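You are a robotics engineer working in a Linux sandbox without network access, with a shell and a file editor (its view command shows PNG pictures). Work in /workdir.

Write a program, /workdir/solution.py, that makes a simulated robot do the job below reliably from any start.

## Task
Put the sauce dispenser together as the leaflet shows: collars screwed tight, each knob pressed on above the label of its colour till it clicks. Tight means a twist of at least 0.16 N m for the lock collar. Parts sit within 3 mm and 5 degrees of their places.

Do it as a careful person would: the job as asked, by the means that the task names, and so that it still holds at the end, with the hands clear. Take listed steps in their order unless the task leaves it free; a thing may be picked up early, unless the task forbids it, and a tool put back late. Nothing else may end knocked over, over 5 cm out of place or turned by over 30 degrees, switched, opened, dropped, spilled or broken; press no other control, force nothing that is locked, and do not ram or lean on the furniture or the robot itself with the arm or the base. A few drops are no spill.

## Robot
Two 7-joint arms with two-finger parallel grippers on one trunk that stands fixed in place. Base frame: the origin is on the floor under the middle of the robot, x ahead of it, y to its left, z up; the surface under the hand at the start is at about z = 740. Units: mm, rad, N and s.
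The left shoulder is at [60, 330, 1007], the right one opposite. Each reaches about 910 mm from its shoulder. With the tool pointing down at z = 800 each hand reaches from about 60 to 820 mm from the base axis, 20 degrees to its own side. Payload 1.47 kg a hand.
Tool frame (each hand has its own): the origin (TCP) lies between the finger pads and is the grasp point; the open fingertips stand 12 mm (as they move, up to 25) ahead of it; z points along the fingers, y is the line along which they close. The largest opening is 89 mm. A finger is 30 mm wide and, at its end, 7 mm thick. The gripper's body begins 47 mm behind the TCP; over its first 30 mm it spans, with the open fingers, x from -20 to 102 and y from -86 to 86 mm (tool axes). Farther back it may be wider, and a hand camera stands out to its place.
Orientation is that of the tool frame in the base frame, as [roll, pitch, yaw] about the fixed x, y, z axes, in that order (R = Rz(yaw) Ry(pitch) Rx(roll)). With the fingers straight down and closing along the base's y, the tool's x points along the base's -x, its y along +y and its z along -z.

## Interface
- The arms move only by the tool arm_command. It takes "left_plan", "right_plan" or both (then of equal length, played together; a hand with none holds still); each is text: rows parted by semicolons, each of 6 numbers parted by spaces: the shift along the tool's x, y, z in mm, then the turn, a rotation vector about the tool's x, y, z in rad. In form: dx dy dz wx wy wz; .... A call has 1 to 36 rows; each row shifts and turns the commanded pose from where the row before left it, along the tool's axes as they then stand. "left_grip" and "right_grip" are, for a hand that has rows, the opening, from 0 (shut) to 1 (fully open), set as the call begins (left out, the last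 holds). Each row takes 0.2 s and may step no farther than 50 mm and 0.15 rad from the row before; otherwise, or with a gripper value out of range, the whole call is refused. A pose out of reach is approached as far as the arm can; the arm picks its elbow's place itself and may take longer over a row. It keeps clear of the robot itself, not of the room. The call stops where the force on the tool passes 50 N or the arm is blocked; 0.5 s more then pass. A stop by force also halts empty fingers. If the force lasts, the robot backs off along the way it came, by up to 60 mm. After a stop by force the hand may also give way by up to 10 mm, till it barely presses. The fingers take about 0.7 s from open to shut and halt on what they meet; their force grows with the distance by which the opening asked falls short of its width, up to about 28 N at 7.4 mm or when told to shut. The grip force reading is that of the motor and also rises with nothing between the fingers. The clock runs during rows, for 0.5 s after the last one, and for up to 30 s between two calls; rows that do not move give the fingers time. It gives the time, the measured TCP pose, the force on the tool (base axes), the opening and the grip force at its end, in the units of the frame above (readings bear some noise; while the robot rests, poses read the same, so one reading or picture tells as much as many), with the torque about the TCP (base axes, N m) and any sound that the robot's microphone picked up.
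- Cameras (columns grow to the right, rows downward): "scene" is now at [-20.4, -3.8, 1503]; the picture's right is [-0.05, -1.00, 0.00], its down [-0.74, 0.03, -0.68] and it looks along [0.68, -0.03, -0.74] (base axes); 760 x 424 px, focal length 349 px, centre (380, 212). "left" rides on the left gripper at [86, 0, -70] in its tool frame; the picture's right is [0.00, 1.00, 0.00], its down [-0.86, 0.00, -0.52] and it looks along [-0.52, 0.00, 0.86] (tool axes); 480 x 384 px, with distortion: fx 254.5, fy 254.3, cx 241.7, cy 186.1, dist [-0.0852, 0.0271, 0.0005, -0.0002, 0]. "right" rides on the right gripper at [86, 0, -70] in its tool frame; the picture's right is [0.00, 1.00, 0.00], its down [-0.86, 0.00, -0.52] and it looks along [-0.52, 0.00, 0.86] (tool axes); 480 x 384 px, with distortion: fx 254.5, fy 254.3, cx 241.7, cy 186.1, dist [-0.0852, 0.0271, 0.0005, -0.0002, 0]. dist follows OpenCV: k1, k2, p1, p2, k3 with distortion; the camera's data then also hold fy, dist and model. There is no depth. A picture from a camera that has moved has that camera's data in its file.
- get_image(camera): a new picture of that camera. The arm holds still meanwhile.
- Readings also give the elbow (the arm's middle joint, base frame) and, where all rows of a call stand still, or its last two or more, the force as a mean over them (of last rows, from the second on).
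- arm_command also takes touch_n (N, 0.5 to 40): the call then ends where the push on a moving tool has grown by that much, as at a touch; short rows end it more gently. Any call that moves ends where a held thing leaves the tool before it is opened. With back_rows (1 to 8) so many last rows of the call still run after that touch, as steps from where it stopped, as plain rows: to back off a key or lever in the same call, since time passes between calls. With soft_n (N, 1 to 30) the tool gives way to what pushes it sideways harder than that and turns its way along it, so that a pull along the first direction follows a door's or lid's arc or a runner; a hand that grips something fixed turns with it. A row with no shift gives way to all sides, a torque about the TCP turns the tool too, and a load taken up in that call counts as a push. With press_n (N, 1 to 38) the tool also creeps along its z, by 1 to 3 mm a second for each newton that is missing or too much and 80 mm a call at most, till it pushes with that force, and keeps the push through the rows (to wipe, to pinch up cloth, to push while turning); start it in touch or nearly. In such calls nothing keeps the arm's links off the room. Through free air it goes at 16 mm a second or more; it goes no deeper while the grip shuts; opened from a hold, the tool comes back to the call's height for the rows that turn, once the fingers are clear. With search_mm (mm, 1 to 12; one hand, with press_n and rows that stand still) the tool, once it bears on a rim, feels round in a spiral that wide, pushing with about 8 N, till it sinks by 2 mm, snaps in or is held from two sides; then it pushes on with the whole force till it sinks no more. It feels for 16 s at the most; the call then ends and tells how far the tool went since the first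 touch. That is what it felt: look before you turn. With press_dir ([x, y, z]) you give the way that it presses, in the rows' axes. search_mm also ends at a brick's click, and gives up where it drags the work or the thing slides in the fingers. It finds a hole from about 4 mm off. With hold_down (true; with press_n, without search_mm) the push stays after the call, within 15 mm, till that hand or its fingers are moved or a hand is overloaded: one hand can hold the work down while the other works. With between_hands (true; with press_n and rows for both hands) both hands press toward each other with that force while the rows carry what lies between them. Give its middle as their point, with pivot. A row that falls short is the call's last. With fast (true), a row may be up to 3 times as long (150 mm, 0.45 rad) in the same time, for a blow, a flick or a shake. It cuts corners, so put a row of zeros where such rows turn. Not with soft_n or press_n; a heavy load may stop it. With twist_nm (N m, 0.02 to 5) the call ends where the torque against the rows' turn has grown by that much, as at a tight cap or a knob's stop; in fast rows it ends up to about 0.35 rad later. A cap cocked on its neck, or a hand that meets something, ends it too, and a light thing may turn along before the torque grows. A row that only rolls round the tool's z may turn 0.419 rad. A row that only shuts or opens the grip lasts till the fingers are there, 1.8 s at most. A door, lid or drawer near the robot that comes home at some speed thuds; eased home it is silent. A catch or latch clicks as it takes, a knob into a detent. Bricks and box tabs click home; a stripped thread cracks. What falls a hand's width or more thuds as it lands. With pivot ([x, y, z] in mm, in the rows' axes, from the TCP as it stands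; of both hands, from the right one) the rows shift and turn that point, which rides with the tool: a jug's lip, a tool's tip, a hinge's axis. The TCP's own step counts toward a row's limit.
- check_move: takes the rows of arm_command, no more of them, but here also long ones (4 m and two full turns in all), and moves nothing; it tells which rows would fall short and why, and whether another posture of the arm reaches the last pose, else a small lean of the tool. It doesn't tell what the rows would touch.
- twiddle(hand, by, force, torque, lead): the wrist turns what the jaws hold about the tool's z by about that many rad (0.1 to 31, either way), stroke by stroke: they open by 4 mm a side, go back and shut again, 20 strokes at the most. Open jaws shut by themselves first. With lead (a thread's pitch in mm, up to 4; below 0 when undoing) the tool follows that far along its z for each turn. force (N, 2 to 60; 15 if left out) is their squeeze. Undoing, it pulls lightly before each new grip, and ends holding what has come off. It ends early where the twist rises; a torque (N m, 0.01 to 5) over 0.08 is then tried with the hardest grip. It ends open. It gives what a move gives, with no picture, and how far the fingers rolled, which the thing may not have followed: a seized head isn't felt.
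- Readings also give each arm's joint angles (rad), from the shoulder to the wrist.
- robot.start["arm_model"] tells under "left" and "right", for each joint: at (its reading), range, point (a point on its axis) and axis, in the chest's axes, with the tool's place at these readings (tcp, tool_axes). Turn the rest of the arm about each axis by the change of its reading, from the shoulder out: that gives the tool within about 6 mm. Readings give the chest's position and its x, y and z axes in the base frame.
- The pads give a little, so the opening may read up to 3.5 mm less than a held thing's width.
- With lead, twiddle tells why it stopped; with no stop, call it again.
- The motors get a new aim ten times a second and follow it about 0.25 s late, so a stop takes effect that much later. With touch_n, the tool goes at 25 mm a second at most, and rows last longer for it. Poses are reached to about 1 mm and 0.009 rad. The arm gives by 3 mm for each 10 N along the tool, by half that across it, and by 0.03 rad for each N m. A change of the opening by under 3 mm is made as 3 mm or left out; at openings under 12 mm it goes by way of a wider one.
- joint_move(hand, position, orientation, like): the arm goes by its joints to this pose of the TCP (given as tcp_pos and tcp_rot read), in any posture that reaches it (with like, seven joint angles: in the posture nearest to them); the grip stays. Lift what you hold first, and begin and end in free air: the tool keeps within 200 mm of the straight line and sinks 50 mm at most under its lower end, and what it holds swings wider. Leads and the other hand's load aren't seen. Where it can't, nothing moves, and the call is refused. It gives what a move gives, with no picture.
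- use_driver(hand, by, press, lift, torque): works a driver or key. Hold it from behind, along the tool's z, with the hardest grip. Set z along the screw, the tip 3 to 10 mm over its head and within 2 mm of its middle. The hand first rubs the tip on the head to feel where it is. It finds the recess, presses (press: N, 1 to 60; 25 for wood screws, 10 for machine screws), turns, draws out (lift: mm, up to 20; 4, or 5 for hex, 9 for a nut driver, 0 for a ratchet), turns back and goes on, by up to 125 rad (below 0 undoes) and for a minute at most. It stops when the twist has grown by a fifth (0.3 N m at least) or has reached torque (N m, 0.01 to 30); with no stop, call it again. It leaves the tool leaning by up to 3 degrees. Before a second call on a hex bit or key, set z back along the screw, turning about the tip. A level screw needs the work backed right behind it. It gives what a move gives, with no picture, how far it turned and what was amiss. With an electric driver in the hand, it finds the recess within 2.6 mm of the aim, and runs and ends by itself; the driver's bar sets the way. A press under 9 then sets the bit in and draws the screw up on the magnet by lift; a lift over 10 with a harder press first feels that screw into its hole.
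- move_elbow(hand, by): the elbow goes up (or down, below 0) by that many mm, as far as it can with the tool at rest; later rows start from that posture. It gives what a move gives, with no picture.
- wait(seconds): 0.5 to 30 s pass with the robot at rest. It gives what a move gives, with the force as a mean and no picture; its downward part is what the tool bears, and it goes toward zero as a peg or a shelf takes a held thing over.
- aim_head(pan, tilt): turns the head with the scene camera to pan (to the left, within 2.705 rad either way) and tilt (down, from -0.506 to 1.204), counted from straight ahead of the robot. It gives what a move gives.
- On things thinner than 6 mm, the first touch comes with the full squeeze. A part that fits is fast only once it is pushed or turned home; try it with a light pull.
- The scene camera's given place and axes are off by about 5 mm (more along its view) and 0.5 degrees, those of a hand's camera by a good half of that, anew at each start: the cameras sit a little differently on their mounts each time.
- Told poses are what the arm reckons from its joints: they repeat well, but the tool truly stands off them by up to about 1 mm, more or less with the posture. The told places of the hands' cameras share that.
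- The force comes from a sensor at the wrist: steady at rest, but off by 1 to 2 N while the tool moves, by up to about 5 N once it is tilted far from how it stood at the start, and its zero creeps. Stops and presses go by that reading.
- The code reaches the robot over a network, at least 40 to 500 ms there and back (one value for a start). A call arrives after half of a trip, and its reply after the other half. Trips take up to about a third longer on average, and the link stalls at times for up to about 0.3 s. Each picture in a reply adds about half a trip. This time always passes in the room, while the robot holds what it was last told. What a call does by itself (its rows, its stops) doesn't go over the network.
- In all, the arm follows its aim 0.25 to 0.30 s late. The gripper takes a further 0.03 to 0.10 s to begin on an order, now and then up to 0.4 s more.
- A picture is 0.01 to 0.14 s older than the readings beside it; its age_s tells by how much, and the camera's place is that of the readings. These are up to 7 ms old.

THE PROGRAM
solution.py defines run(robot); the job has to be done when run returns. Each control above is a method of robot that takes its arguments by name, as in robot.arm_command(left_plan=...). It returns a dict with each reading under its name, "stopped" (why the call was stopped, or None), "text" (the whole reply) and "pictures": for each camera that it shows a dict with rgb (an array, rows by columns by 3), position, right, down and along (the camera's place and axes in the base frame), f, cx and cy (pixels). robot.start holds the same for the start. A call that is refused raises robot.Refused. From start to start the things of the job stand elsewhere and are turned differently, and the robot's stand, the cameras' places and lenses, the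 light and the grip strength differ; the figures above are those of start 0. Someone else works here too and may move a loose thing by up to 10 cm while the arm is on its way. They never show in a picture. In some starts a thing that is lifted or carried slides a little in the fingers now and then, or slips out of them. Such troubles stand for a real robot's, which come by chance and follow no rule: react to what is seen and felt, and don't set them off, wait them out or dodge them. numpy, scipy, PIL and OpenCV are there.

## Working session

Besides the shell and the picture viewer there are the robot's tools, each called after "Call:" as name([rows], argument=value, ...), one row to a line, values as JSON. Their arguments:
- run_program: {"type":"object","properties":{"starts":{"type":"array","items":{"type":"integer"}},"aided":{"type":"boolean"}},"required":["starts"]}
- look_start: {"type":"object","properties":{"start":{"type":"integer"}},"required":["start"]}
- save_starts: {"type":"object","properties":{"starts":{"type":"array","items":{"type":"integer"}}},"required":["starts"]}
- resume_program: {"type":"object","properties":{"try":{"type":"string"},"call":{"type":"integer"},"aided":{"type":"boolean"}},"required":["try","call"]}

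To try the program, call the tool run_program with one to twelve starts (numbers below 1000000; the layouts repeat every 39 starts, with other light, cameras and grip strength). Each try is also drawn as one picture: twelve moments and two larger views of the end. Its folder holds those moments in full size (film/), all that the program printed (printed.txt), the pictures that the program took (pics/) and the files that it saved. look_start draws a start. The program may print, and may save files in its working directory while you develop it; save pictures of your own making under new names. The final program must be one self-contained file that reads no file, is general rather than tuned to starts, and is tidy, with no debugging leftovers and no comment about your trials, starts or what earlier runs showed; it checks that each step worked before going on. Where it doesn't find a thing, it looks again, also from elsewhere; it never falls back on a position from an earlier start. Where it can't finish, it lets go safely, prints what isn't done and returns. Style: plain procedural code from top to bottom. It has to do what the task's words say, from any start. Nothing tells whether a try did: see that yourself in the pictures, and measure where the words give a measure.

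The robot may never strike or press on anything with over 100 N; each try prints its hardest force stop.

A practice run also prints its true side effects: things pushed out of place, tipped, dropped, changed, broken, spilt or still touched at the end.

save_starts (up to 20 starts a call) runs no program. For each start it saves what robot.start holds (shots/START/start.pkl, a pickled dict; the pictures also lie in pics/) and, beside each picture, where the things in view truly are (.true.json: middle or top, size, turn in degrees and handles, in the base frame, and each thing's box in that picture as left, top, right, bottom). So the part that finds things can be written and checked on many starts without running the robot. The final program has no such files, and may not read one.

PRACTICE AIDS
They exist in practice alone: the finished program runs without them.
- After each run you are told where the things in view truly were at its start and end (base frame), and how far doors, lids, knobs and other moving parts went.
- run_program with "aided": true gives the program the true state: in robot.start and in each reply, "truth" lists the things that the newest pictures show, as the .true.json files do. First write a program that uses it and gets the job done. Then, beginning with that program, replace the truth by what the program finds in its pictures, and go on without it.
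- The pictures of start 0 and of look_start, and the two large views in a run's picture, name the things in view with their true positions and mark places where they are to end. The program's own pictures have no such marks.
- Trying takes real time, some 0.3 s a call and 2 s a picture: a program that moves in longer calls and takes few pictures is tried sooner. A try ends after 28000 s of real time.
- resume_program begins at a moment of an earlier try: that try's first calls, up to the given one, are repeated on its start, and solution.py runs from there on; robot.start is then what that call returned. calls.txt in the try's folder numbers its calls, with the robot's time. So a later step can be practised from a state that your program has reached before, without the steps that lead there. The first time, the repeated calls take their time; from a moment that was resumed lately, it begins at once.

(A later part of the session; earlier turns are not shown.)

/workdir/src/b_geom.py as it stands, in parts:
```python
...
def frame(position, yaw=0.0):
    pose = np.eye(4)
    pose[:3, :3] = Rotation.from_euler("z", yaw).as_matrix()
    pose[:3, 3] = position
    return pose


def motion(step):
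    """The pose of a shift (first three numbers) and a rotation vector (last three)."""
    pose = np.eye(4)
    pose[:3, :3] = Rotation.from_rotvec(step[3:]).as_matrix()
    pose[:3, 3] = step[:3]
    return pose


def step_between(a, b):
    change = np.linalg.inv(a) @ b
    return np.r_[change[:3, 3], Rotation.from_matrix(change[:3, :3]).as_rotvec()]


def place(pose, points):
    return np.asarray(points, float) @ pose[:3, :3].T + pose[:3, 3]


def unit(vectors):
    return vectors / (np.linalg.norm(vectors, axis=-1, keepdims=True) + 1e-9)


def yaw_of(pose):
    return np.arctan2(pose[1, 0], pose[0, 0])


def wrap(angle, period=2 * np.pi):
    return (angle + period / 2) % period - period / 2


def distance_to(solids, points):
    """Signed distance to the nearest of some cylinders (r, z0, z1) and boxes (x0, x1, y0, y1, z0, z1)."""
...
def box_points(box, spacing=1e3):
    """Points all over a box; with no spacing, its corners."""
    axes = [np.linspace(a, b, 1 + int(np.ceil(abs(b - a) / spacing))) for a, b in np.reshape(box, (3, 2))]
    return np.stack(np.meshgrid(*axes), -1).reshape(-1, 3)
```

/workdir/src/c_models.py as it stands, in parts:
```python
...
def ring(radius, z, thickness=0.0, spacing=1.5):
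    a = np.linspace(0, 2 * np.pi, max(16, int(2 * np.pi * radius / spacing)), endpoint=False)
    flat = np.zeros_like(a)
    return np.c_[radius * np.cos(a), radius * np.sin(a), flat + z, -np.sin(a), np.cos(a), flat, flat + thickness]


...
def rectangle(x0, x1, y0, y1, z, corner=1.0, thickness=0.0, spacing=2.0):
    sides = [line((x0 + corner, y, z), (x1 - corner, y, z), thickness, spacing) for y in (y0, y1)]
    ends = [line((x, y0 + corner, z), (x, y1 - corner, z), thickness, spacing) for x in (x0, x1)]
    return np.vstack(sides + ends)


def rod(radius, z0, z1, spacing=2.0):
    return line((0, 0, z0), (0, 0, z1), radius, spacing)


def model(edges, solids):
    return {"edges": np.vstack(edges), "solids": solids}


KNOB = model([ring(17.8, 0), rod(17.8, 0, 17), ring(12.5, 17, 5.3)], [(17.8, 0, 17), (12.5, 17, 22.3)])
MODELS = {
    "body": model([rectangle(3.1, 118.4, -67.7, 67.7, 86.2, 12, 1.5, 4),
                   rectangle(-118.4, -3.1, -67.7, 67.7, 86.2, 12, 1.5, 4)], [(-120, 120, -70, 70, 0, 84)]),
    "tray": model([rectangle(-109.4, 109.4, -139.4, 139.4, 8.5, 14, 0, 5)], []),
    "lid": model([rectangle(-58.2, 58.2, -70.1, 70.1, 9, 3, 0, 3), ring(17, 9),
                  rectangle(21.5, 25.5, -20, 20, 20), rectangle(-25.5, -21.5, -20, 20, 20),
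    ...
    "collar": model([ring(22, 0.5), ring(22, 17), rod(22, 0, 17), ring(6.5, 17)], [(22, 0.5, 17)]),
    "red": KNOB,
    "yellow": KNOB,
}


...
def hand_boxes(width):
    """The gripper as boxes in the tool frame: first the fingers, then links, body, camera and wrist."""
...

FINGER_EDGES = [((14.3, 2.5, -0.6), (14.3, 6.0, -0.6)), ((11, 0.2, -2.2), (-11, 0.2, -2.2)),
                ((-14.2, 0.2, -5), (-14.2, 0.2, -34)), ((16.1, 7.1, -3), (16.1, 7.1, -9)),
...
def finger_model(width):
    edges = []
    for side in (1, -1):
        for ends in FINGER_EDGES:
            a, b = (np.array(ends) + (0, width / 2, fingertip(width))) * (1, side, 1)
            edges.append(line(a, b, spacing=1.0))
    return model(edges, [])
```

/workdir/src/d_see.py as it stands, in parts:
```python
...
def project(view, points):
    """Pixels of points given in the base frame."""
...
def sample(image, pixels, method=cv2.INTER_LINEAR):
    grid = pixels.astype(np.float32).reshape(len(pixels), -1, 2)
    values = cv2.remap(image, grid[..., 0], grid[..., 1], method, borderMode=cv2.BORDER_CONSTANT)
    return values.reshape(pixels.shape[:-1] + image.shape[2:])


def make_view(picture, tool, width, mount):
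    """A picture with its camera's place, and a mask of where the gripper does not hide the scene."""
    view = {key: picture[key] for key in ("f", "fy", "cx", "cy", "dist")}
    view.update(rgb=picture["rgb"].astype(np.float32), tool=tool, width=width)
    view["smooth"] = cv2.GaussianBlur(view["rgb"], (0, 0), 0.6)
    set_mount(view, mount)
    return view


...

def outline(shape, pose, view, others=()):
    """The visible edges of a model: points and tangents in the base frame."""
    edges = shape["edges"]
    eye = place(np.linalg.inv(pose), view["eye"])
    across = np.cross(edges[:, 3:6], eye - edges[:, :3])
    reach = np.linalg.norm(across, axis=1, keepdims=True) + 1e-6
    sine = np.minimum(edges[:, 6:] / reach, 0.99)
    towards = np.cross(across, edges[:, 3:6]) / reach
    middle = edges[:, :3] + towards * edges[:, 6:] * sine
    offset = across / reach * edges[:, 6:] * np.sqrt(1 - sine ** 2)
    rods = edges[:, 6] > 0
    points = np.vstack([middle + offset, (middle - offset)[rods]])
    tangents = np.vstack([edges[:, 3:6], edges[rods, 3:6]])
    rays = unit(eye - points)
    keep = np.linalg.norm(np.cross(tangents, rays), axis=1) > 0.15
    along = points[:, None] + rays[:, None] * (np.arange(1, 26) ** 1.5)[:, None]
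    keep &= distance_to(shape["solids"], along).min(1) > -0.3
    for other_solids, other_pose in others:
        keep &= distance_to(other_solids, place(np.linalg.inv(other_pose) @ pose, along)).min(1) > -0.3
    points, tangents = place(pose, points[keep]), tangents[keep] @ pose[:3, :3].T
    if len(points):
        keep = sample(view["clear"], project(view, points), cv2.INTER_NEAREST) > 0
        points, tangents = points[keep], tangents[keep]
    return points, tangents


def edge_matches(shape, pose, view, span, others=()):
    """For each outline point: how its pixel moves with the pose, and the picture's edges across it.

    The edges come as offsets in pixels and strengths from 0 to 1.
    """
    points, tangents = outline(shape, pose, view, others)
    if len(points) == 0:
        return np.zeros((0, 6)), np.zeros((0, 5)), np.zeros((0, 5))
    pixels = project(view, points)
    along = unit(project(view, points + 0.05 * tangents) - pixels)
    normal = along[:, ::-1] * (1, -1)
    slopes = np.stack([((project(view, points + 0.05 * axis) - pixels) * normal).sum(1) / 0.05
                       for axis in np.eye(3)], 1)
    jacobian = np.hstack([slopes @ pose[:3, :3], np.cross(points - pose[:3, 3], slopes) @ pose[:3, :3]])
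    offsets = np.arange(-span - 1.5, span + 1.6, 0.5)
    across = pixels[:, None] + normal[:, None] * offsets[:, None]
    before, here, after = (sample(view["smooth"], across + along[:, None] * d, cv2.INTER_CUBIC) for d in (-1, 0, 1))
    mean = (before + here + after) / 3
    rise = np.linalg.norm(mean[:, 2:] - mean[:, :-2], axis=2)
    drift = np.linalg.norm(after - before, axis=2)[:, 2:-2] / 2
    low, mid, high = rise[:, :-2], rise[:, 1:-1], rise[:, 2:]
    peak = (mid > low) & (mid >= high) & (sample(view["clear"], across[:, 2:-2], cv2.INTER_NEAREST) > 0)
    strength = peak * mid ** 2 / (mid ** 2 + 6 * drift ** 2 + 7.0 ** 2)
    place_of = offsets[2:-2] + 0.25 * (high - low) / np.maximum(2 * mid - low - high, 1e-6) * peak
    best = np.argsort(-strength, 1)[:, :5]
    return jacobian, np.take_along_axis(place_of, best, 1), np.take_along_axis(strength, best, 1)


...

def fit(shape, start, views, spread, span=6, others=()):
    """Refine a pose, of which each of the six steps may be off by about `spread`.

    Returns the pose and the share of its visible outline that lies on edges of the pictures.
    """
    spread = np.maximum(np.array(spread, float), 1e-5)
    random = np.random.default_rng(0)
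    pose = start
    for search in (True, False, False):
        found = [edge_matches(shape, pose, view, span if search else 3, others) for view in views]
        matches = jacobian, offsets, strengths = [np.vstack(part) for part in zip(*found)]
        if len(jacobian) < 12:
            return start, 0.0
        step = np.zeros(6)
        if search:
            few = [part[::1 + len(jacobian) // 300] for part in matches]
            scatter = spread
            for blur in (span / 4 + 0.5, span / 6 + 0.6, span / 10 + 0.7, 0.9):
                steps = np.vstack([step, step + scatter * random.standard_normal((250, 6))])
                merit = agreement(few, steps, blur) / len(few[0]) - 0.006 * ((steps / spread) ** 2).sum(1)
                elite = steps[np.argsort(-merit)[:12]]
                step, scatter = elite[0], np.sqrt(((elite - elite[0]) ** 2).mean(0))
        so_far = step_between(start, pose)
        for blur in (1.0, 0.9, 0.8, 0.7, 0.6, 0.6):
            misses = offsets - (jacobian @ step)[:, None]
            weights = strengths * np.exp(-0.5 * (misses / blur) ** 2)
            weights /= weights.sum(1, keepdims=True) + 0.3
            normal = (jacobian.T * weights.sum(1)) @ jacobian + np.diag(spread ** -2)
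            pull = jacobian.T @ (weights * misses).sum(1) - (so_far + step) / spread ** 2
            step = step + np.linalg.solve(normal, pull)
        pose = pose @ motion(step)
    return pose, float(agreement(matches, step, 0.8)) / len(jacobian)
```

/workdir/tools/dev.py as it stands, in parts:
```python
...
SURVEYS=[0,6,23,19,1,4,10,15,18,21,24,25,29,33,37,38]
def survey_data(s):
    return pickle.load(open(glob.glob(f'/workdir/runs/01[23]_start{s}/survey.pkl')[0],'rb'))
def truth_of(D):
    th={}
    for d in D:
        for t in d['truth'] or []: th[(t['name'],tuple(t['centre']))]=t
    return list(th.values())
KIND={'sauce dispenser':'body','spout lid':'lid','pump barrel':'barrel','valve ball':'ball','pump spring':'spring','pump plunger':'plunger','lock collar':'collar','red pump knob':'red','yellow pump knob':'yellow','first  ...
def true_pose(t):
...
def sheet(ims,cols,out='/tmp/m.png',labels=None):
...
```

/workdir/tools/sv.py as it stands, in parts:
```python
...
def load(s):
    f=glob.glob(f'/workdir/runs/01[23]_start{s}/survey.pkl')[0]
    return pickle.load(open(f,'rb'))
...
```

```bash
cd /workdir && cat >> tools/dev.py <<'E'
import json
def layout(s):
    th={}
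    for c in ('scene','left','right'):
        for t in json.load(open(f'/workdir/shots/{s}/pics/000_{c}.true.json'))['things']: th[(t['name'],tuple(t['centre']))]=t
    return [x for x in map(true_pose,th.values()) if x[0]]
E
cat > /tmp/f.py <<'E'
import sys;sys.path.insert(0,'/workdir/tools')
from dev import *
R={'barrel':28,'ball':8,'spring':12,'plunger':13,'collar':22,'red':18,'yellow':18}
for s in range(39):
    L=layout(s);B=[T for k,T in L if k=='body'][0];trays=[T for k,T in L if k=='tray']
    pts=[np.r_[T[:2,3],R[k]] for k,T in L if k in R];pts=np.array(pts)
    tp=np.vstack([place(T,rectangle(-110,110,-140,140,0,0,0,10)[:,:3]) for T in trays]) if trays else np.zeros((1,3))
    out=[]
    for lim in (660,678):
        best=None
        for dx in range(0,-260,-5):
            for dy in range(-120,121,5):
                if best and np.hypot(dx,dy)>=best[0]: continue
                T=frame((dx,dy,0))@B
                if any(np.hypot(*(place(T,[x,0,0])[:2]-[60,y]))>lim or np.hypot(*(place(T,[x,-58,0])[:2]-[60,y]))>lim+30 for x,y in((-60,330),(60,-330))): continue
                box=[(-120,120,-70,70,-999,999)];ok=True;gap=999
                for f in np.linspace(0,1,12):
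                    U=np.linalg.inv(frame((dx*f,dy*f,0))@B)
                    g=(distance_to(box,place(U,pts*[1,1,0]))-pts[:,2]).min();t=distance_to(box,place(U,tp)).min()
                    if f==0: g0,t0=g,t
                    if g<min(g0-1,15) or t<min(t0-1,6): ok=False;break
                if ok: best=(round(np.hypot(dx,dy)),dx,dy,round(g0),round(g),round(t))
        out.append(best)
    print(s,len(pts),len(trays),*out)
E
python3 /tmp/f.py
```

```text
0 12 1 (101, -100, 15, 24, 18, 97) (81, -80, 15, 24, 16, 97)
1 12 1 (0, 0, 0, 42, 42, 17) (0, 0, 0, 42, 42, 17)
2 12 1 (0, 0, 0, 41, 41, 20) (0, 0, 0, 41, 41, 20)
3 12 1 (150, -140, 55, 63, 44, 7) (130, -120, 50, 63, 44, 7)
4 12 1 (0, 0, 0, 29, 29, 31) (0, 0, 0, 29, 29, 31)
5 12 1 (51, -50, -10, 62, 59, 39) (34, -30, -15, 62, 48, 34)
6 12 1 (100, -100, 0, 31, 19, 44) (80, -80, 0, 31, 17, 44)
7 12 0 (18, -15, 10, 65, 64, 409) (0, 0, 0, 65, 65, 424)
8 12 1 (99, -85, -50, 64, 31, 26) (81, -70, -40, 64, 38, 33)
9 12 1 (0, 0, 0, 27, 27, 21) (0, 0, 0, 27, 27, 21)
10 12 1 (35, -25, 25, 61, 75, 82) (18, -10, 15, 61, 76, 72)
11 12 1 (0, 0, 0, 17, 17, 25) (0, 0, 0, 17, 17, 25)
12 12 1 (43, -40, -15, 68, 68, 30) (25, -20, -15, 68, 68, 30)
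13 12 1 (0, 0, 0, 63, 63, 42) (0, 0, 0, 63, 63, 42)
14 12 1 (43, -35, 25, 45, 30, 46) (25, -20, 15, 45, 36, 52)
15 12 1 (0, 0, 0, 59, 59, 78) (0, 0, 0, 59, 59, 78)
16 12 1 (64, -45, 45, 70, 56, 87) (46, -30, 35, 70, 63, 77)
17 12 1 (85, -75, 40, 34, 15, 113) (67, -60, 30, 34, 21, 103)
18 12 1 (106, -105, 15, 31, 18, 38) (86, -85, 10, 31, 22, 33)
19 12 1 (57, -55, 15, 27, 21, 32) (36, -30, 20, 27, 20, 37)
20 12 1 (54, -50, 20, 25, 19, 43) (36, -30, 20, 25, 18, 43)
21 12 1 (112, -95, 60, 52, 54, 10) (93, -75, 55, 52, 54, 10)
22 12 0 (94, -85, 40, 83, 59, 481) (76, -65, 40, 83, 59, 501)
23 12 1 (0, 0, 0, 67, 67, 45) (0, 0, 0, 67, 67, 45)
24 12 1 (0, 0, 0, 31, 31, 25) (0, 0, 0, 31, 31, 25)
25 12 1 (60, -45, -40, 52, 41, 71) (42, -30, -30, 52, 37, 61)
26 12 1 (28, -20, 20, 63, 42, 98) (11, -5, 10, 63, 52, 88)
27 12 0 (0, 0, 0, 24, 24, 559) (0, 0, 0, 24, 24, 559)
28 12 0 (63, -55, 30, 65, 33, 465) (43, -35, 25, 65, 44, 486)
29 12 0 (0, 0, 0, 37, 37, 491) (0, 0, 0, 37, 37, 491)
30 12 1 (119, -110, 45, 72, 51, 30) (101, -90, 45, 72, 52, 31)
31 11 0 (56, -50, 25, 77, 88, 431) (38, -35, 15, 77, 95, 447)
32 12 1 (60, -55, 25, 57, 80, 9) (40, -35, 20, 57, 77, 13)
33 12 0 (94, -85, 40, 75, 48, 487) (76, -65, 40, 75, 38, 507)
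34 12 1 (7, -5, 5, 38, 43, 31) (0, 0, 0, 38, 38, 25)
35 12 0 (60, -60, -5, 61, 75, 494) (40, -40, -5, 61, 75, 514)
36 12 0 (5, 0, 5, 63, 67, 454) (0, 0, 0, 63, 63, 453)
37 12 1 (105, -105, -10, 35, 56, 34) (86, -85, -15, 35, 65, 39)
38 12 1 (0, 0, 0, 29, 29, 91) (0, 0, 0, 29, 29, 91)
```

```bash
cd /workdir && head -c 1500 runs/013_start1/calls.txt; echo; tail -c 900 runs/013_start1/printed.txt; echo; python3 - <<'E'
import pickle,numpy as np
from scipy.spatial.transform import Rotation as R
for s in range(0,39,3):
    d=pickle.load(open(f'/workdir/shots/{s}/start.pkl','rb'));o=[]
    for h,sd in (('left',1),('right',-1)):
        p=d[h+'_tcp_pos'];b=np.arctan2(p[1]-330*sd,p[0]-60);j=d[h+'_joint angles']
        tw=(np.pi-b+np.pi)%(2*np.pi)-np.pi
        o.append(f'{h} bearing {b:.2f} twist {tw:.2f} j7 {j[6]:.2f} j1 {j[0]:.2f} j3 {j[2]:.2f} j5 {j[4]:.2f}')
    print(*o)
E
cat runs/010_start2/solution.py | tail -45
```

```text
1 3.6 s joint_move
2 7.3 s joint_move
3 8.1 s arm_command
4 8.2 s get_image
5 8.4 s get_image
6 10.9 s arm_command
7 11.0 s get_image
8 11.1 s get_image
9 14.7 s arm_command
10 14.7 s get_image
11 14.9 s get_image
12 17.9 s arm_command
13 18.0 s get_image
14 18.1 s get_image
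15 20.9 s arm_command
16 21.0 s get_image
17 21.2 s get_image
18 24.0 s arm_command
19 24.1 s get_image
20 24.3 s get_image
21 26.6 s arm_command
22 26.7 s get_image
23 26.8 s get_image


left bearing -0.32 twist -2.82 j7 -2.72 j1 0.66 j3 -0.28 j5 -0.10 right bearing 0.40 twist 2.74 j7 -2.44 j1 1.44 j3 -0.87 j5 -0.34
left bearing -0.42 twist -2.72 j7 -2.67 j1 0.69 j3 -0.24 j5 -0.06 right bearing 0.30 twist 2.84 j7 -2.43 j1 1.37 j3 -0.76 j5 -0.41
left bearing -0.26 twist -2.88 j7 -2.76 j1 0.61 j3 -0.27 j5 -0.12 right bearing 0.37 twist 2.77 j7 -2.42 j1 1.44 j3 -0.85 j5 -0.39
left bearing -0.39 twist -2.75 j7 -2.69 j1 0.68 j3 -0.25 j5 -0.07 right bearing 0.52 twist 2.62 j7 -2.40 j1 1.12 j3 -0.44 j5 -0.21
left bearing -0.32 twist -2.82 j7 -2.37 j1 1.47 j3 -0.83 j5 -0.46 right bearing 0.51 twist 2.63 j7 -2.62 j1 0.62 j3 -0.11 j5 -0.01
left bearing 0.67 twist 2.47 j7 2.43 j1 -0.86 j3 0.16 j5 0.04 right bearing 0.29 twist 2.85 j7 -2.31 j1 1.75 j3 -1.02 j5 -0.60
left bearing -0.59 twist -2.55 j7 -2.42 j1 1.06 j3 -0.39 j5 -0.14 right bearing 0.01 twist 3.13 j7 2.73 j1 -1.03 j3 0.83 j5 0.46
left bearing -0.43 twist -2.71 j7 -2.66 j1 0.70 j3 -0.24 j5 -0.05 right bearing 0.28 twist 2.86 j7 -2.42 j1 1.34 j3 -0.78 j5 -0.45
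left bearing -0.19 twist -2.95 j7 -2.79 j1 0.58 j3 -0.28 j5 -0.14 right bearing 0.46 twist 2.68 j7 -2.48 j1 1.45 j3 -0.86 j5 -0.23
left bearing -0.24 twist -2.91 j7 -2.34 j1 1.46 j3 -0.76 j5 -0.52 right bearing -0.67 twist -2.47 j7 2.42 j1 -0.28 j3 -0.44 j5 0.07
left bearing -0.41 twist -2.73 j7 -2.67 j1 0.69 j3 -0.25 j5 -0.07 right bearing -0.75 twist -2.39 j7 2.35 j1 -0.92 j3 0.14 j5 0.04
left bearing -0.37 twist -2.77 j7 -2.45 j1 1.38 j3 -0.81 j5 -0.36 right bearing -0.66 twist -2.49 j7 2.46 j1 -0.78 j3 0.10 j5 0.03
left bearing -0.36 twist -2.78 j7 -2.60 j1 1.02 j3 -0.53 j5 -0.19 right bearing -0.70 twist -2.44 j7 2.43 j1 -0.53 j3 -0.19 j5 0.02
def lower(robot,h,d,n=4,step=2.0,**kw):
    p,R=pose(h)
    r=move(robot,h,p-[0,0,d],R,step=max(step,d/35),touch_n=n,**kw);return r
def tr(r,names):
    for t in r['truth']:
        if any(n in t['name'] for n in names): print('   T',t['name'],t['centre'],t.get('yaw'),t.get('tilt'),t.get('foot_top_z'))
def extra(r):
    print('   ',{k:v for k,v in r.items() if not (k.startswith(('left_','right_','chest','head')) or k in('text','truth','pictures','t','stopped') or 'allow a turn' in k)})
def via(robot,h,p,R,z,g=None):
    c,_=pose(h);move(robot,h,[c[0],c[1],max(z,c[2])]);move(robot,h,[p[0],p[1],z],R,grip=None if g is None else g/88.9);move(robot,h,p,R);settle(robot,h,np.array(p,float),R)
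def show(r,h):
    print(h,r[h+'_tcp_pos'],r[h+'_tcp_rot'],'F',r[h+'_wrist_force'],'T',r[h+'_torque'],'w',r[h+'_width'],(r['stopped'] or '')[:70],r['t'])
def tr(r,names,near=None):
    for t in r['truth']:
        if any(n in t['name'] for n in names) and t['centre'][1]<50: print('   T',t['name'],t['centre'],t.get('yaw'),t.get('tilt'),t.get('foot_top_z'))
import time
def run(robot):
    note(robot.start);h='right';t0=time.time()
    note(robot.wait(seconds=0.5))
    w=np.array([550.0,-139.2,0])
    key="right joints allow a turn about the tool's z of"
    done=False
    for k in range(6):
        print(S['r'].get(key),S['r']['right_joint angles'])
        j=S['r']['right_joint angles'][6]
        n=int((2.7-j)/0.4)
        try:
            r=note(robot.arm_command(right_plan=txt([[0,0,0.19,0,0,0.4]]*n),twist_nm=0.12))
        except robot.Refused as e:
            print(e);r=note(robot.arm_command(right_plan=txt([[0,0,0,0,0,0.4]]*n),twist_nm=0.12,press_n=3))
        show(r,h);extra(r);print(r['right_joint angles'])
        if r['stopped']:
            r=snap(robot,h);tr(r,['collar','barrel','lid','disp'])
            for i in range(12):
                r=note(robot.arm_command(right_plan='0 0 0 0 0 0.04; 0 0 0 0 0 0.04; 0 0 0 0 0 0'));show(r,h);extra(r)
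                if abs(r['right_torque'][2])>0.24: break
            r=snap(robot,h);tr(r,['collar','barrel','lid','disp'])
            break
        r=grip(robot,h,51);show(r,h)
        j=S['r']['right_joint angles'][6]
        r=note(robot.arm_command(right_plan=txt([[0,0,0,0,0,-0.4]]*int((j+2.7)/0.4))));show(r,h)
        r=snap(robot,h);tr(r,['collar','barrel'])
        r=grip(robot,h,0);show(r,h)
    r=grip(robot,h,51);show(r,h);r=snap(robot,h);tr(r,['collar','barrel','lid','disp'])
    print(time.time()-t0)
```

```bash
cd /workdir && cat > src/a_head.py <<'E'
"""Assemble the two-well sauce dispenser as its leaflet shows.

Each arm builds the pump whose knob lies on its side. Parts are found and measured by matching the outlines of
simple solid models to the hand cameras' pictures. Units are mm, rad and N; poses are 4 x 4 matrices.
"""
import cv2
import numpy as np
from scipy.spatial.transform import Rotation

SIDE = {"left": 1, "right": -1}
TABLE = 740.0
STEPS = ("lid", "barrel", "ball", "spring", "plunger", "collar", "knob")

# width: the opening that the jaws read on the part. tips: heights over its foot at which the fingertips may be.
# entry: the height of its foot over the table at which it meets what it goes into. seat: that height when in place.
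PARTS = {
    "lid": {"width": 11.9, "tips": (26,), "entry": 88, "seat": 81, "height": 65},
    "barrel": {"width": 32.8, "tips": (89, 92), "entry": 90, "seat": 17, "height": 110},
    "ball": {"width": 15.5, "tips": (2, 4, 5.5), "entry": 127, "seat": 25, "height": 16},
    "spring": {"width": 23.8, "tips": (22, 26), "entry": 127, "seat": 47, "height": 40},
    "plunger": {"width": 11.9, "tips": (62, 68), "entry": 127, "seat": 87, "height": 95},
    "collar": {"width": 43.5, "tips": (2, 5, 7.5), "entry": 182, "seat": 115, "height": 17},
    "knob": {"width": 35.6, "tips": (3, 6, 8), "entry": 182, "seat": 172, "height": 23},
}

# What is known at the moment: the robot, its last reading, the cameras' mounts and where the things are.
JOB = {}


class Trouble(Exception):
    """A step did not go as planned."""
E
python3 - <<'E'
p='/workdir/src/c_models.py';s=open(p).read()
s=s.replace('''KNOB = model([ring(17.8, 0), rod(17.8, 0, 17), ring(12.5, 17, 5.3)], [(17.8, 0, 17), (12.5, 17, 22.3)])
''','')
s=s.replace('''    "red": KNOB,
    "yellow": KNOB,
}
''','''    "knob": model([ring(17.8, 0), rod(17.8, 0, 17), ring(12.5, 17, 5.3)], [(17.8, 0, 17), (12.5, 17, 22.3)]),
    "stem": model([rod(5.9, 48, 93), ring(5, 95)], [(5.9, 12, 94)]),
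}

# What the hand has to keep clear of, where that is more than the model's solids.
HULLS = {
    "body": [(-121, 121, -71, 71, 0, 88)],
    "tray": [(-110, -105, -140, 140, 0, 9), (105, 110, -140, 140, 0, 9),
             (-110, 110, -140, -135, 0, 9), (-110, 110, 135, 140, 0, 9)],
    "lid": MODELS["lid"]["solids"] + [(-6, 6, -98, -46, 0, 65)],
    "barrel": [(17, 0, 110), (-20, 20, -20, 20, 0, 77)],
    "ball": [(8, 0, 16)],
    "spring": [(12, 0, 40)],
    "knob": [(18, 0, 23)],
}
TRAY_FLOOR = 4.0
# The holder rings on a tray: how far inward and how far ahead of its middle, radius and height.
HOLDERS = {"barrel": (71, 90, 21, 26), "plunger": (71, 15, 17, 14), "ball": (30, -105, 8, 8)}
''')
s=s.replace('''FINGER_EDGES = ''','''def hand_points(width):
    boxes = hand_boxes(width)
    return [np.vstack([box_points(box, spacing) for box in part])
            for part, spacing in ((boxes[:4], 7), (boxes[4:], 15))]


FINGER_EDGES = ''')
open(p,'w').write(s)

p='/workdir/src/d_see.py';s=open(p).read()
a=s.index('def make_view');b=s.index('def outline')
s=s[:a]+'''def blurred(values, sigma):
    return cv2.GaussianBlur(values.astype(np.float32), (0, 0), sigma)


def make_view(picture, tool, width, mount):
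    """A picture with its camera's place, and a mask of where the gripper does not hide the scene."""
    camera = tool @ mount
    view = {key: picture[key] for key in ("f", "fy", "cx", "cy", "dist", "rgb")}
    view.update(smooth=blurred(picture["rgb"], 0.6), tool=tool, eye=camera[:3, 3], to_camera=np.linalg.inv(camera))
    clear = np.zeros(picture["rgb"].shape[:2], np.uint8)
    clear[3:-18, 3:-3] = 1
    for box in hand_boxes(width)[:8]:
        pixels = project(view, place(tool, box_points(box, 15)))
        cv2.fillConvexPoly(clear, cv2.convexHull(np.round(pixels).astype(np.int32)), 0)
    view["clear"] = cv2.erode(clear, None)
    return view


def shows(view, points):
    return sample(view["clear"], project(view, points), cv2.INTER_NEAREST) > 0


'''+s[b:]
s=s.replace('''        keep = sample(view["clear"], project(view, points), cv2.INTER_NEAREST) > 0
''','''        keep = shows(view, points)
''')
s=s.replace('def edge_matches(shape, pose, view, span, others=()):','def edge_matches(shape, pose, pivot, view, span, others=()):')
s=s.replace("how its pixel moves with the pose, and","how its pixel moves with steps of a pivot frame, and")
s=s.replace("jacobian = np.hstack([slopes @ pose[:3, :3], np.cross(points - pose[:3, 3], slopes) @ pose[:3, :3]])","jacobian = np.hstack([slopes @ pivot[:3, :3], np.cross(points - pivot[:3, 3], slopes) @ pivot[:3, :3]])")
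a=s.index('def fit(')
t=s[a:]
t=t.replace("span=6, others=()):","span=6, others=(), pivot=None):").replace('''of which each of the six steps may be off by about `spread`.''','''which may be off by about `spread` in each of the six steps along the pivot's (or its own) axes.''')
t=t.replace("    pose = start\n","    first = pivot = start if pivot is None else pivot\n    inner = np.linalg.inv(pivot) @ start\n")
t=t.replace("edge_matches(shape, pose, view,","edge_matches(shape, pivot @ inner, pivot, view,").replace("step_between(start, pose)","step_between(first, pivot)").replace("pose = pose @ motion(step)","pivot = pivot @ motion(step)").replace("return pose, float","return pivot @ inner, float")
open(p,'w').write(s[:a]+t)
E
cat > src/e_find.py <<'E'


# ---------------------------------------------------------------- finding things in many pictures

CELL = 2.0
AREA = (330, 900, -620, 620)
LEVELS = {"barrel": (111,), "spring": (39,), "plunger": (11, 95), "collar": (17,)}


def calibrate(pictures, width):
    """The camera's true place on the gripper, from where the fingers show in its pictures."""
    nominal = motion([86, 0, -70, 0, -0.5435, 0]) @ frame((0, 0, 0), np.pi / 2)
    views = [make_view(picture, np.eye(4), width, nominal) for picture in pictures]
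    for view in views:
        view["clear"][:] = 1
    pose, quality = fit(finger_model(width), np.eye(4), views, [3, 3, 3, 0.004, 0.004, 0.004], span=20)
    return np.linalg.inv(pose) @ nominal, quality


def grid(area, z):
    x, y = np.meshgrid(np.arange(area[0], area[1], CELL), np.arange(area[2], area[3], CELL), indexing="ij")
    return np.stack([x, y, np.full_like(x, z)], -1)


def view_weight(view, points):
    """How well a view shows points: best from straight above, not at all where they are hidden."""
    return cv2.erode(shows(view, points).astype(np.uint8), None) * unit(view["eye"] - points)[..., 2] ** 4


def level_mean(views, images, points):
    """The mean of one image for each view, laid on the points of a level."""
    weights = [view_weight(view, points) for view in views]
    total = sum(weight * sample(image, project(view, points)) for view, image, weight in zip(views, images, weights))
    return (total / (sum(weights) + 0.15)).astype(np.float32)


def level_edges(views, points):
    """The mean edge direction, as a doubled angle, of the views laid on the points of a level."""
    edges, cover = 0j, 0.2
    for view in views:
        flat, weight = sample(view["smooth"], project(view, points)), view_weight(view, points)
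        slope = cv2.Sobel(flat, -1, 0, 1, scale=0.125) + 1j * cv2.Sobel(flat, -1, 1, 0, scale=0.125)
        doubled = (slope ** 2).sum(-1)
        edges, cover = edges + weight * doubled / (np.abs(doubled) + 8.0 ** 2), cover + weight
    return edges / cover


def template(shape, pose, z):
    """The model's edges near one level as seen from above, as a filter for that level's edges."""
    edges = shape["edges"]
    points, tangents = place(pose, edges[:, :3]), edges[:, 3:6] @ pose[:3, :3].T
    keep = (np.abs(points[:, 2] - z) < 6.5) & (np.abs(tangents[:, 2]) < 0.5)
    normal = 1j * (tangents[keep, 0] + 1j * tangents[keep, 1])
    spots = points[keep, 0] + 1j * points[keep, 1]
    spots = np.r_[spots + normal * edges[keep, 6], spots - normal * edges[keep, 6]] / CELL
    size = int(np.abs(spots).max()) + 2
    kernel = np.zeros((2 * size + 1, 2 * size + 1), complex)
    cells = np.round(spots.real).astype(int) + size, np.round(spots.imag).astype(int) + size
    np.add.at(kernel, cells, np.tile(normal ** 2, 2) / len(spots))
    return kernel


def peaks(responses, area, poses, count):
    """The strongest local maxima of response maps, one map for each of some poses at the origin."""
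    best, which = np.max(responses, 0), np.argmax(responses, 0)
    cells = np.argwhere((best == cv2.dilate(best, np.ones((9, 9), np.uint8))) & (best > 0.05))
    cells = cells[np.argsort(-best[tuple(cells.T)])[:count]]
    return [(frame((area[0] + CELL * i, area[2] + CELL * j, 0)) @ poses[which[i, j]], float(best[i, j]))
            for i, j in cells]


def edge_peaks(shape, views, area, poses, levels, count):
    """Where a model, in one of some poses at the origin, matches the edges on some levels best."""
    responses = np.zeros((len(poses),) + grid(area, 0).shape[:2], np.float32)
    for z in levels:
        edges = level_edges(views, grid(area, z))
        real, imag = blurred(edges.real, 0.6), blurred(edges.imag, 0.6)
        for response, pose in zip(responses, poses):
            kernel = template(shape, pose, z)
            response += cv2.filter2D(real, -1, kernel.real, borderType=cv2.BORDER_CONSTANT)
            response += cv2.filter2D(imag, -1, kernel.imag, borderType=cv2.BORDER_CONSTANT)
    return [pose for pose, _ in peaks(responses, area, poses, count)]


def patch_peaks(views, images, area, foot, level, radius, count):
    """Where the images are high on a disc and low round it."""
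    distance = CELL * np.hypot(*np.mgrid[-16:17, -16:17])
    inside, around = distance < radius - 1.5, (distance > radius + 3) & (distance < radius + 10)
    mean = level_mean(views, images, grid(area, foot + level))
    response = cv2.filter2D(mean, -1, inside / inside.sum() - around / around.sum())
    return peaks([response], area, [frame((0, 0, foot))], count)


def mottling(view):
    """How much fine detail other than straight edges there is about each pixel, as on a mirror ball."""
    light = blurred(np.log(view["rgb"].mean(-1) + 30), 0.8)
    xx, yy, xy = (cv2.Sobel(light, -1, *order) for order in ((2, 0), (0, 2), (1, 1)))
    detail = blurred(np.abs(np.abs(xx + yy) / 2 - np.hypot((xx - yy) / 2, xy)), 1.2)
    return np.log(np.maximum(detail / np.median(detail), 1))


def tint(view, colour):
    """How red or how yellow each pixel is, from 0 to about 0.7."""
    red, green, blue = np.moveaxis(view["smooth"], -1, 0)
    lead = red - green - np.abs(green - blue) if colour == "red" else green - blue - 0.7 * np.abs(red - green)
    return np.maximum(lead / (red + 25), 0)


def best_views(views, point, count=4):
    """The few views that see a point best."""
    cross = point + np.array([[0, 0, 0], [12, 0, 0], [-12, 0, 0], [0, 12, 0], [0, -12, 0]])
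    merit = [shows(view, cross).mean() / np.sum((view["eye"] - point) ** 2) for view in views]
    return [views[i] for i in np.argsort(merit)[::-1][:count] if merit[i] > 0]


def find_flat(kind, views, area, foot, level):
    """The best match of a big level outline that may be turned any way: its pose and quality."""
    shape = MODELS[kind]
    poses = [frame((0, 0, foot), yaw) for yaw in np.arange(0, np.pi, 0.035)]
    found = [fit(shape, pose @ frame((0, 0, 0), turn), views, [2, 2, 0.5, 0, 0, 0.02], span=4)
             for pose in edge_peaks(shape, views, area, poses, [foot + level], 2) for turn in (0, np.pi)]
    return max(found, key=lambda match: match[1], default=(None, 0.0))


def find_clutter(views):
    """For each cell of the table, how far off the nearest big coloured thing is: a tub or basket, not a part."""
    coloured = []
    for view in views:
        light = view["smooth"].sum(-1)
        colour = view["smooth"] / np.median(view["smooth"][light > np.percentile(light, 70)], 0)
        coloured.append((np.ptp(colour, axis=-1) > 0.33 * colour.max(-1)).astype(np.float32))
    taken = False
    for z in (10, 40, 80, 120):
        points = grid(AREA, TABLE + z)
        seen = [shows(view, points) for view in views]
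        votes = sum(ok * sample(image, project(view, points)) for view, image, ok in zip(views, coloured, seen))
        solid = ((sum(seen) >= 2) & (votes > 0.8 * sum(seen))).astype(np.uint8)
        solid = cv2.morphologyEx(solid, cv2.MORPH_CLOSE, np.ones((3, 3), np.uint8))
        taken = taken | cv2.morphologyEx(solid, cv2.MORPH_OPEN, cv2.getStructuringElement(cv2.MORPH_ELLIPSE, (25, 25)))
    return CELL * cv2.distanceTransform(1 - taken, cv2.DIST_L2, 5)


def clutter_gap(points):
    cells = (points[..., 1::-1] - (AREA[2], AREA[0])) / CELL
    return sample(JOB["clutter"], np.clip(cells, 0, np.array(JOB["clutter"].shape[::-1]) - 1))


def read_labels(views, body):
    """The body's pose with its labels on its -y side, the x of each colour's well, and how plain that was."""
    tints = {colour: [tint(view, colour) for view in views] for colour in ("red", "yellow")}
    readings = []
    for turn in (0, np.pi):
        pose = body @ frame((0, 0, 0), turn)
        for red_x in (-60, 60):
            wells, seen = {"red": red_x, "yellow": -red_x}, []
            for colour, x in wells.items():
                points = place(pose, box_points((x - 36, x + 36, -69, -69, 32, 58), 4))
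                facing = [unit(view["eye"] - points) @ -pose[:3, 1] for view in views]
                weights = [shows(view, points) * np.maximum(f - 0.1, 0) for view, f in zip(views, facing)]
                total = sum(weight @ sample(image, project(view, points))
                            for view, image, weight in zip(views, tints[colour], weights))
                seen.append(total / (np.sum(weights) + 5))
            readings.append((sum(seen), pose, wells))
    readings.sort(key=lambda reading: -reading[0])
    return readings[0][1], readings[0][2], readings[0][0] - readings[1][0]


def holder_pose(hand, kind):
    inward, ahead = HOLDERS[kind][:2]
    return JOB["things"][hand, "tray"] @ frame((SIDE[hand] * inward, ahead, 0))


def floor_under(point):
    """The height of the table or of a tray's floor at a point."""
    trays = [JOB["things"][hand, "tray"] for hand in SIDE]
    on_tray = any((np.abs(place(np.linalg.inv(tray), point)[:2]) < (107, 137)).all() for tray in trays)
    return TABLE + TRAY_FLOOR * on_tray


def is_free(point, own):
    """Whether a part could stand here, with all other things where they are."""
    low = np.array([[point[0], point[1], TABLE + 1]])
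    for key, pose in JOB["things"].items():
        if key != own and key[1] != "tray" and pose[2, 3] < TABLE + 10:
            solids = MODELS["lid"]["solids"] if key[1] == "lid" else hull_of(key[1])
            if distance_to(solids, place(np.linalg.inv(pose), low) * (1, 1, 0) + (0, 0, 6))[0] < 4:
                return False
    return clutter_gap(low)[0] > 3 and place(np.linalg.inv(station()), low)[0, 0] < 160


def station():
    """The frame midway between the trays, with x toward the leaflet behind them."""
    return frame(np.mean([JOB["things"][hand, "tray"][:3, 3] for hand in SIDE], 0))


def hull_of(kind):
    return HULLS.get(kind, MODELS[kind]["solids"])


def on_floor(pose):
    return frame((pose[0, 3], pose[1, 3], floor_under(pose[:3, 3])), yaw_of(pose))


def ball_candidates(hand, views, area):
    """A tray's corners and rings look mottled too; the ball's own ring is tried after any clear find."""
    lookalikes = [(holder_pose(h, kind)[:2, 3], HOLDERS[kind][2] + 3) for h in SIDE for kind in HOLDERS]
    lookalikes += [(corner[:2], 5) for h in SIDE
                   for corner in place(JOB["things"][h, "tray"], box_points((-103.5, 103.5, -133, 133, 0, 0)))]
    found = [(on_floor(pose), merit / 4)
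             for pose, merit in patch_peaks(views, [mottling(view) for view in views], area, TABLE + 2, 8, 8, 60)
             if all(np.linalg.norm(pose[:2, 3] - spot) > radius for spot, radius in lookalikes)]
    return found + [(holder_pose(hand, "ball") @ frame((0, 0, TRAY_FLOOR + 2)), 0.31)]


def standing_candidates(hand, kind, views, area):
    """Poses at which a part seems to stand upright, each with a merit; over 0.35 is a likely one."""
    shape = MODELS[kind]
    if kind == "lid":
        pose, quality = find_flat(kind, views, area, TABLE + 2, 9)
        return [] if pose is None else [(on_floor(pose), quality)]
    if kind == "ball":
        return ball_candidates(hand, views, area)
    if kind == "knob":
        images = [tint(view, JOB["colour"][hand]) for view in views]
        starts = [pose for pose, merit in patch_peaks(views, images, area, TABLE + 2, 17, 18, 6) if merit > 0.2]
    else:
        starts = edge_peaks(shape, views, area, [frame((0, 0, TABLE + 2))], np.add(LEVELS[kind], TABLE + 2), 8)
    found = []
    for start in starts:
        near = best_views(views, place(start, (0, 0, 15)))
        if near and is_free(start[:3, 3], (hand, kind)):
            turns = np.arange(4) * np.pi / 8 if kind == "barrel" else [0]
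            spread = [2, 2, 0.5, 0, 0, 0.15 if kind == "barrel" else 0]
            matches = [fit(shape, on_floor(start) @ frame((0, 0, 0), turn), near, spread, span=4) for turn in turns]
            pose, quality = max(matches, key=lambda match: match[1])
            found.append((on_floor(pose), quality))
    return found


def find_part(hand, kind, views, area):
    """The likeliest pose of a loose part that no close look has ruled out, or None."""
    found = [(pose, merit) for pose, merit in standing_candidates(hand, kind, views, area)
             if is_free(pose[:3, 3], (hand, kind))
             and all(np.linalg.norm(pose[:2, 3] - spot) > 8 for spot in JOB["ruled out"].get((hand, kind), ()))]
    pose, merit = max(found, key=lambda match: match[1], default=(None, 0.0))
    return pose if merit > (0.2 if kind == "ball" else 0.33) else None


def knob_colours(views):
    """Which hand's side each knob lies on."""
    where = {}
    for colour in ("red", "yellow"):
        images = [tint(view, colour) for view in views]
        spots = [pose for pose, merit in patch_peaks(views, images, AREA, TABLE + 2, 17, 18, 8)
                 if merit > 0.2 and is_free(pose[:3, 3], None)]
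        where[colour] = spots[0][1, 3] if spots else station()[1, 3]
    return dict(zip(SIDE, sorted(where, key=where.get, reverse=True)))


def find_everything(views):
    """Fill in where the body, the trays and all parts are. Returns the names of what was not found."""
    things, both = JOB["things"], views["left"] + views["right"]
    things.clear()
    JOB["clutter"] = find_clutter(both)
    body, quality = find_flat("body", both, (400, 860, -300, 300), TABLE, 88)
    if quality < 0.3:
        return ["the dispenser"]
    things["", "body"] = frame((body[0, 3], body[1, 3], TABLE), yaw_of(body))
    for hand, side in SIDE.items():
        area = AREA[:2] + tuple(sorted((body[1, 3], 620 * side)))
        tray, quality = find_flat("tray", views[hand], area, TABLE, 9)
        if quality < 0.25:
            return ["the %s tray" % hand]
        things[hand, "tray"] = frame((tray[0, 3], tray[1, 3], TABLE), wrap(yaw_of(tray) + np.pi / 2, np.pi) - np.pi / 2)
    JOB["colour"] = knob_colours(both)
    for kind in ("lid", "barrel", "knob", "collar", "spring", "plunger", "ball"):
        for hand, side in SIDE.items():
            area = AREA[:2] + tuple(sorted((station()[1, 3] - 20 * side, 620 * side)))
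            pose = find_part(hand, kind, views[hand], area)
            if pose is not None:
                things[hand, kind] = pose
    return []
E
sed -i "s/'red pump knob':'red','yellow pump knob':'yellow'/'red pump knob':'knob','yellow pump knob':'knob'/" tools/dev.py
cat > tools/det.py <<'E'
import sys,os;os.environ['OMP_NUM_THREADS']='1';os.environ['OPENBLAS_NUM_THREADS']='1';sys.path.insert(0,'/workdir/tools')
from dev import *
import time
cv2.setNumThreads(1)
def views_of(s):
    D=survey_data(s);C={h:calibrate([d['pic'] for d in D[2:14] if d['hand']==h],88.8) for h in SIDE}
    return {h:[make_view(d['pic'],d['tool'],d['width'],C[h][0]) for d in D[2:14] if d['hand']==h] for h in SIDE},[x for x in map(true_pose,truth_of(D)) if x[0]],C
def job(s):
    vs,tr,C=views_of(s);JOB.clear();JOB.update({'things':{},'ruled out':{}});t=time.time()
    miss=find_everything(vs);o=f'{s} cal {C["left"][1]:.2f} {C["right"][1]:.2f} {miss} n={len(JOB["things"])} {JOB["colour"]["left"]} '
    pose,wells,plain=read_labels(vs['left']+vs['right'],JOB['things']['','body']);JOB['things']['','body']=pose
    o+=f'red_x {wells["red"]} plain {plain:.2f} t {time.time()-t:.1f} '
    for (h,k),T in JOB['things'].items():
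        U=min([U for kk,U in tr if kk==k],key=lambda U:np.hypot(*(T-U)[:2,3]));d=np.hypot(*(T-U)[:2,3]);a=np.degrees(wrap(yaw_of(T)-yaw_of(U),np.pi/2 if k=='barrel' else 2*np.pi))
        if d>3.2 or abs(T[2,3]-U[2,3])>1.5 or (k in('barrel','lid','body','tray') and abs(a)>2.5): o+=f'[{h} {k} d{d:.1f} dz{T[2,3]-U[2,3]:.0f} a{a:.0f}]'
    im=np.clip(JOB['clutter']*8,0,90).astype(np.uint8)
    c=np.dstack([level_mean(vs['left']+vs['right'],[v['smooth'][...,i] for v in vs['left']+vs['right']],grid(AREA,750)) for i in (2,1,0)])
    c[(JOB['clutter']>0)&(JOB['clutter']<4)]=(255,0,255)
    return o,c[::-1,::-1].astype(np.uint8)
if __name__=='__main__':
    import multiprocessing as mp
    with mp.Pool(2) as p: O=p.map(job,SURVEYS)
    for o in O: print(o[0])
    sheet([cv2.resize(o[1],None,fx=.75,fy=.75,interpolation=cv2.INTER_AREA) for o in O],4,labels=SURVEYS)
E
time python3 tools/det.py
```

```text
0 cal 0.88 0.89 [] n=17 red red_x -60 plain 0.69 t 10.0 [right barrel d1.1 dz0 a-7]
6 cal 0.89 0.87 [] n=17 red red_x -60 plain 0.52 t 8.2 
23 cal 0.89 0.91 [] n=17 red red_x -60 plain 0.75 t 11.0 
19 cal 0.91 0.89 [] n=17 red red_x -60 plain 0.52 t 8.9 
1 cal 0.89 0.90 [] n=17 red red_x -60 plain 0.60 t 8.4 
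4 cal 0.91 0.91 [] n=17 red red_x -60 plain 0.00 t 9.6 [ body d1.9 dz0 a-180]
10 cal 0.90 0.91 [] n=17 red red_x -60 plain 0.68 t 9.2 [left ball d0.6 dz4 a103]
15 cal 0.91 0.90 [] n=17 red red_x -60 plain 0.79 t 10.6 
18 cal 0.89 0.90 [] n=17 red red_x -60 plain 0.52 t 10.0 [right barrel d0.4 dz0 a-3]
21 cal 0.90 0.90 [] n=17 red red_x -60 plain 0.66 t 10.1 [right barrel d0.3 dz0 a5]
24 cal 0.91 0.89 [] n=17 red red_x -60 plain 0.00 t 8.1 [ body d1.8 dz0 a180]
25 cal 0.89 0.90 [] n=17 red red_x -60 plain 0.50 t 9.4 
29 cal 0.91 0.87 [] n=17 red red_x -60 plain 0.70 t 10.8 
33 cal 0.90 0.89 [] n=17 red red_x -60 plain 0.61 t 10.8 [left lid d1.9 dz0 a180][left barrel d1.0 dz0 a-3][right ball d2.8 dz2 a22]
37 cal 0.89 0.87 [] n=17 red red_x -60 plain 0.57 t 10.4 [right ball d301.0 dz-6 a90]
38 cal 0.89 0.91 [] n=17 red red_x -60 plain 0.56 t 10.5 
real	1m24.022s
user	2m44.414s
sys	0m1.564s
```

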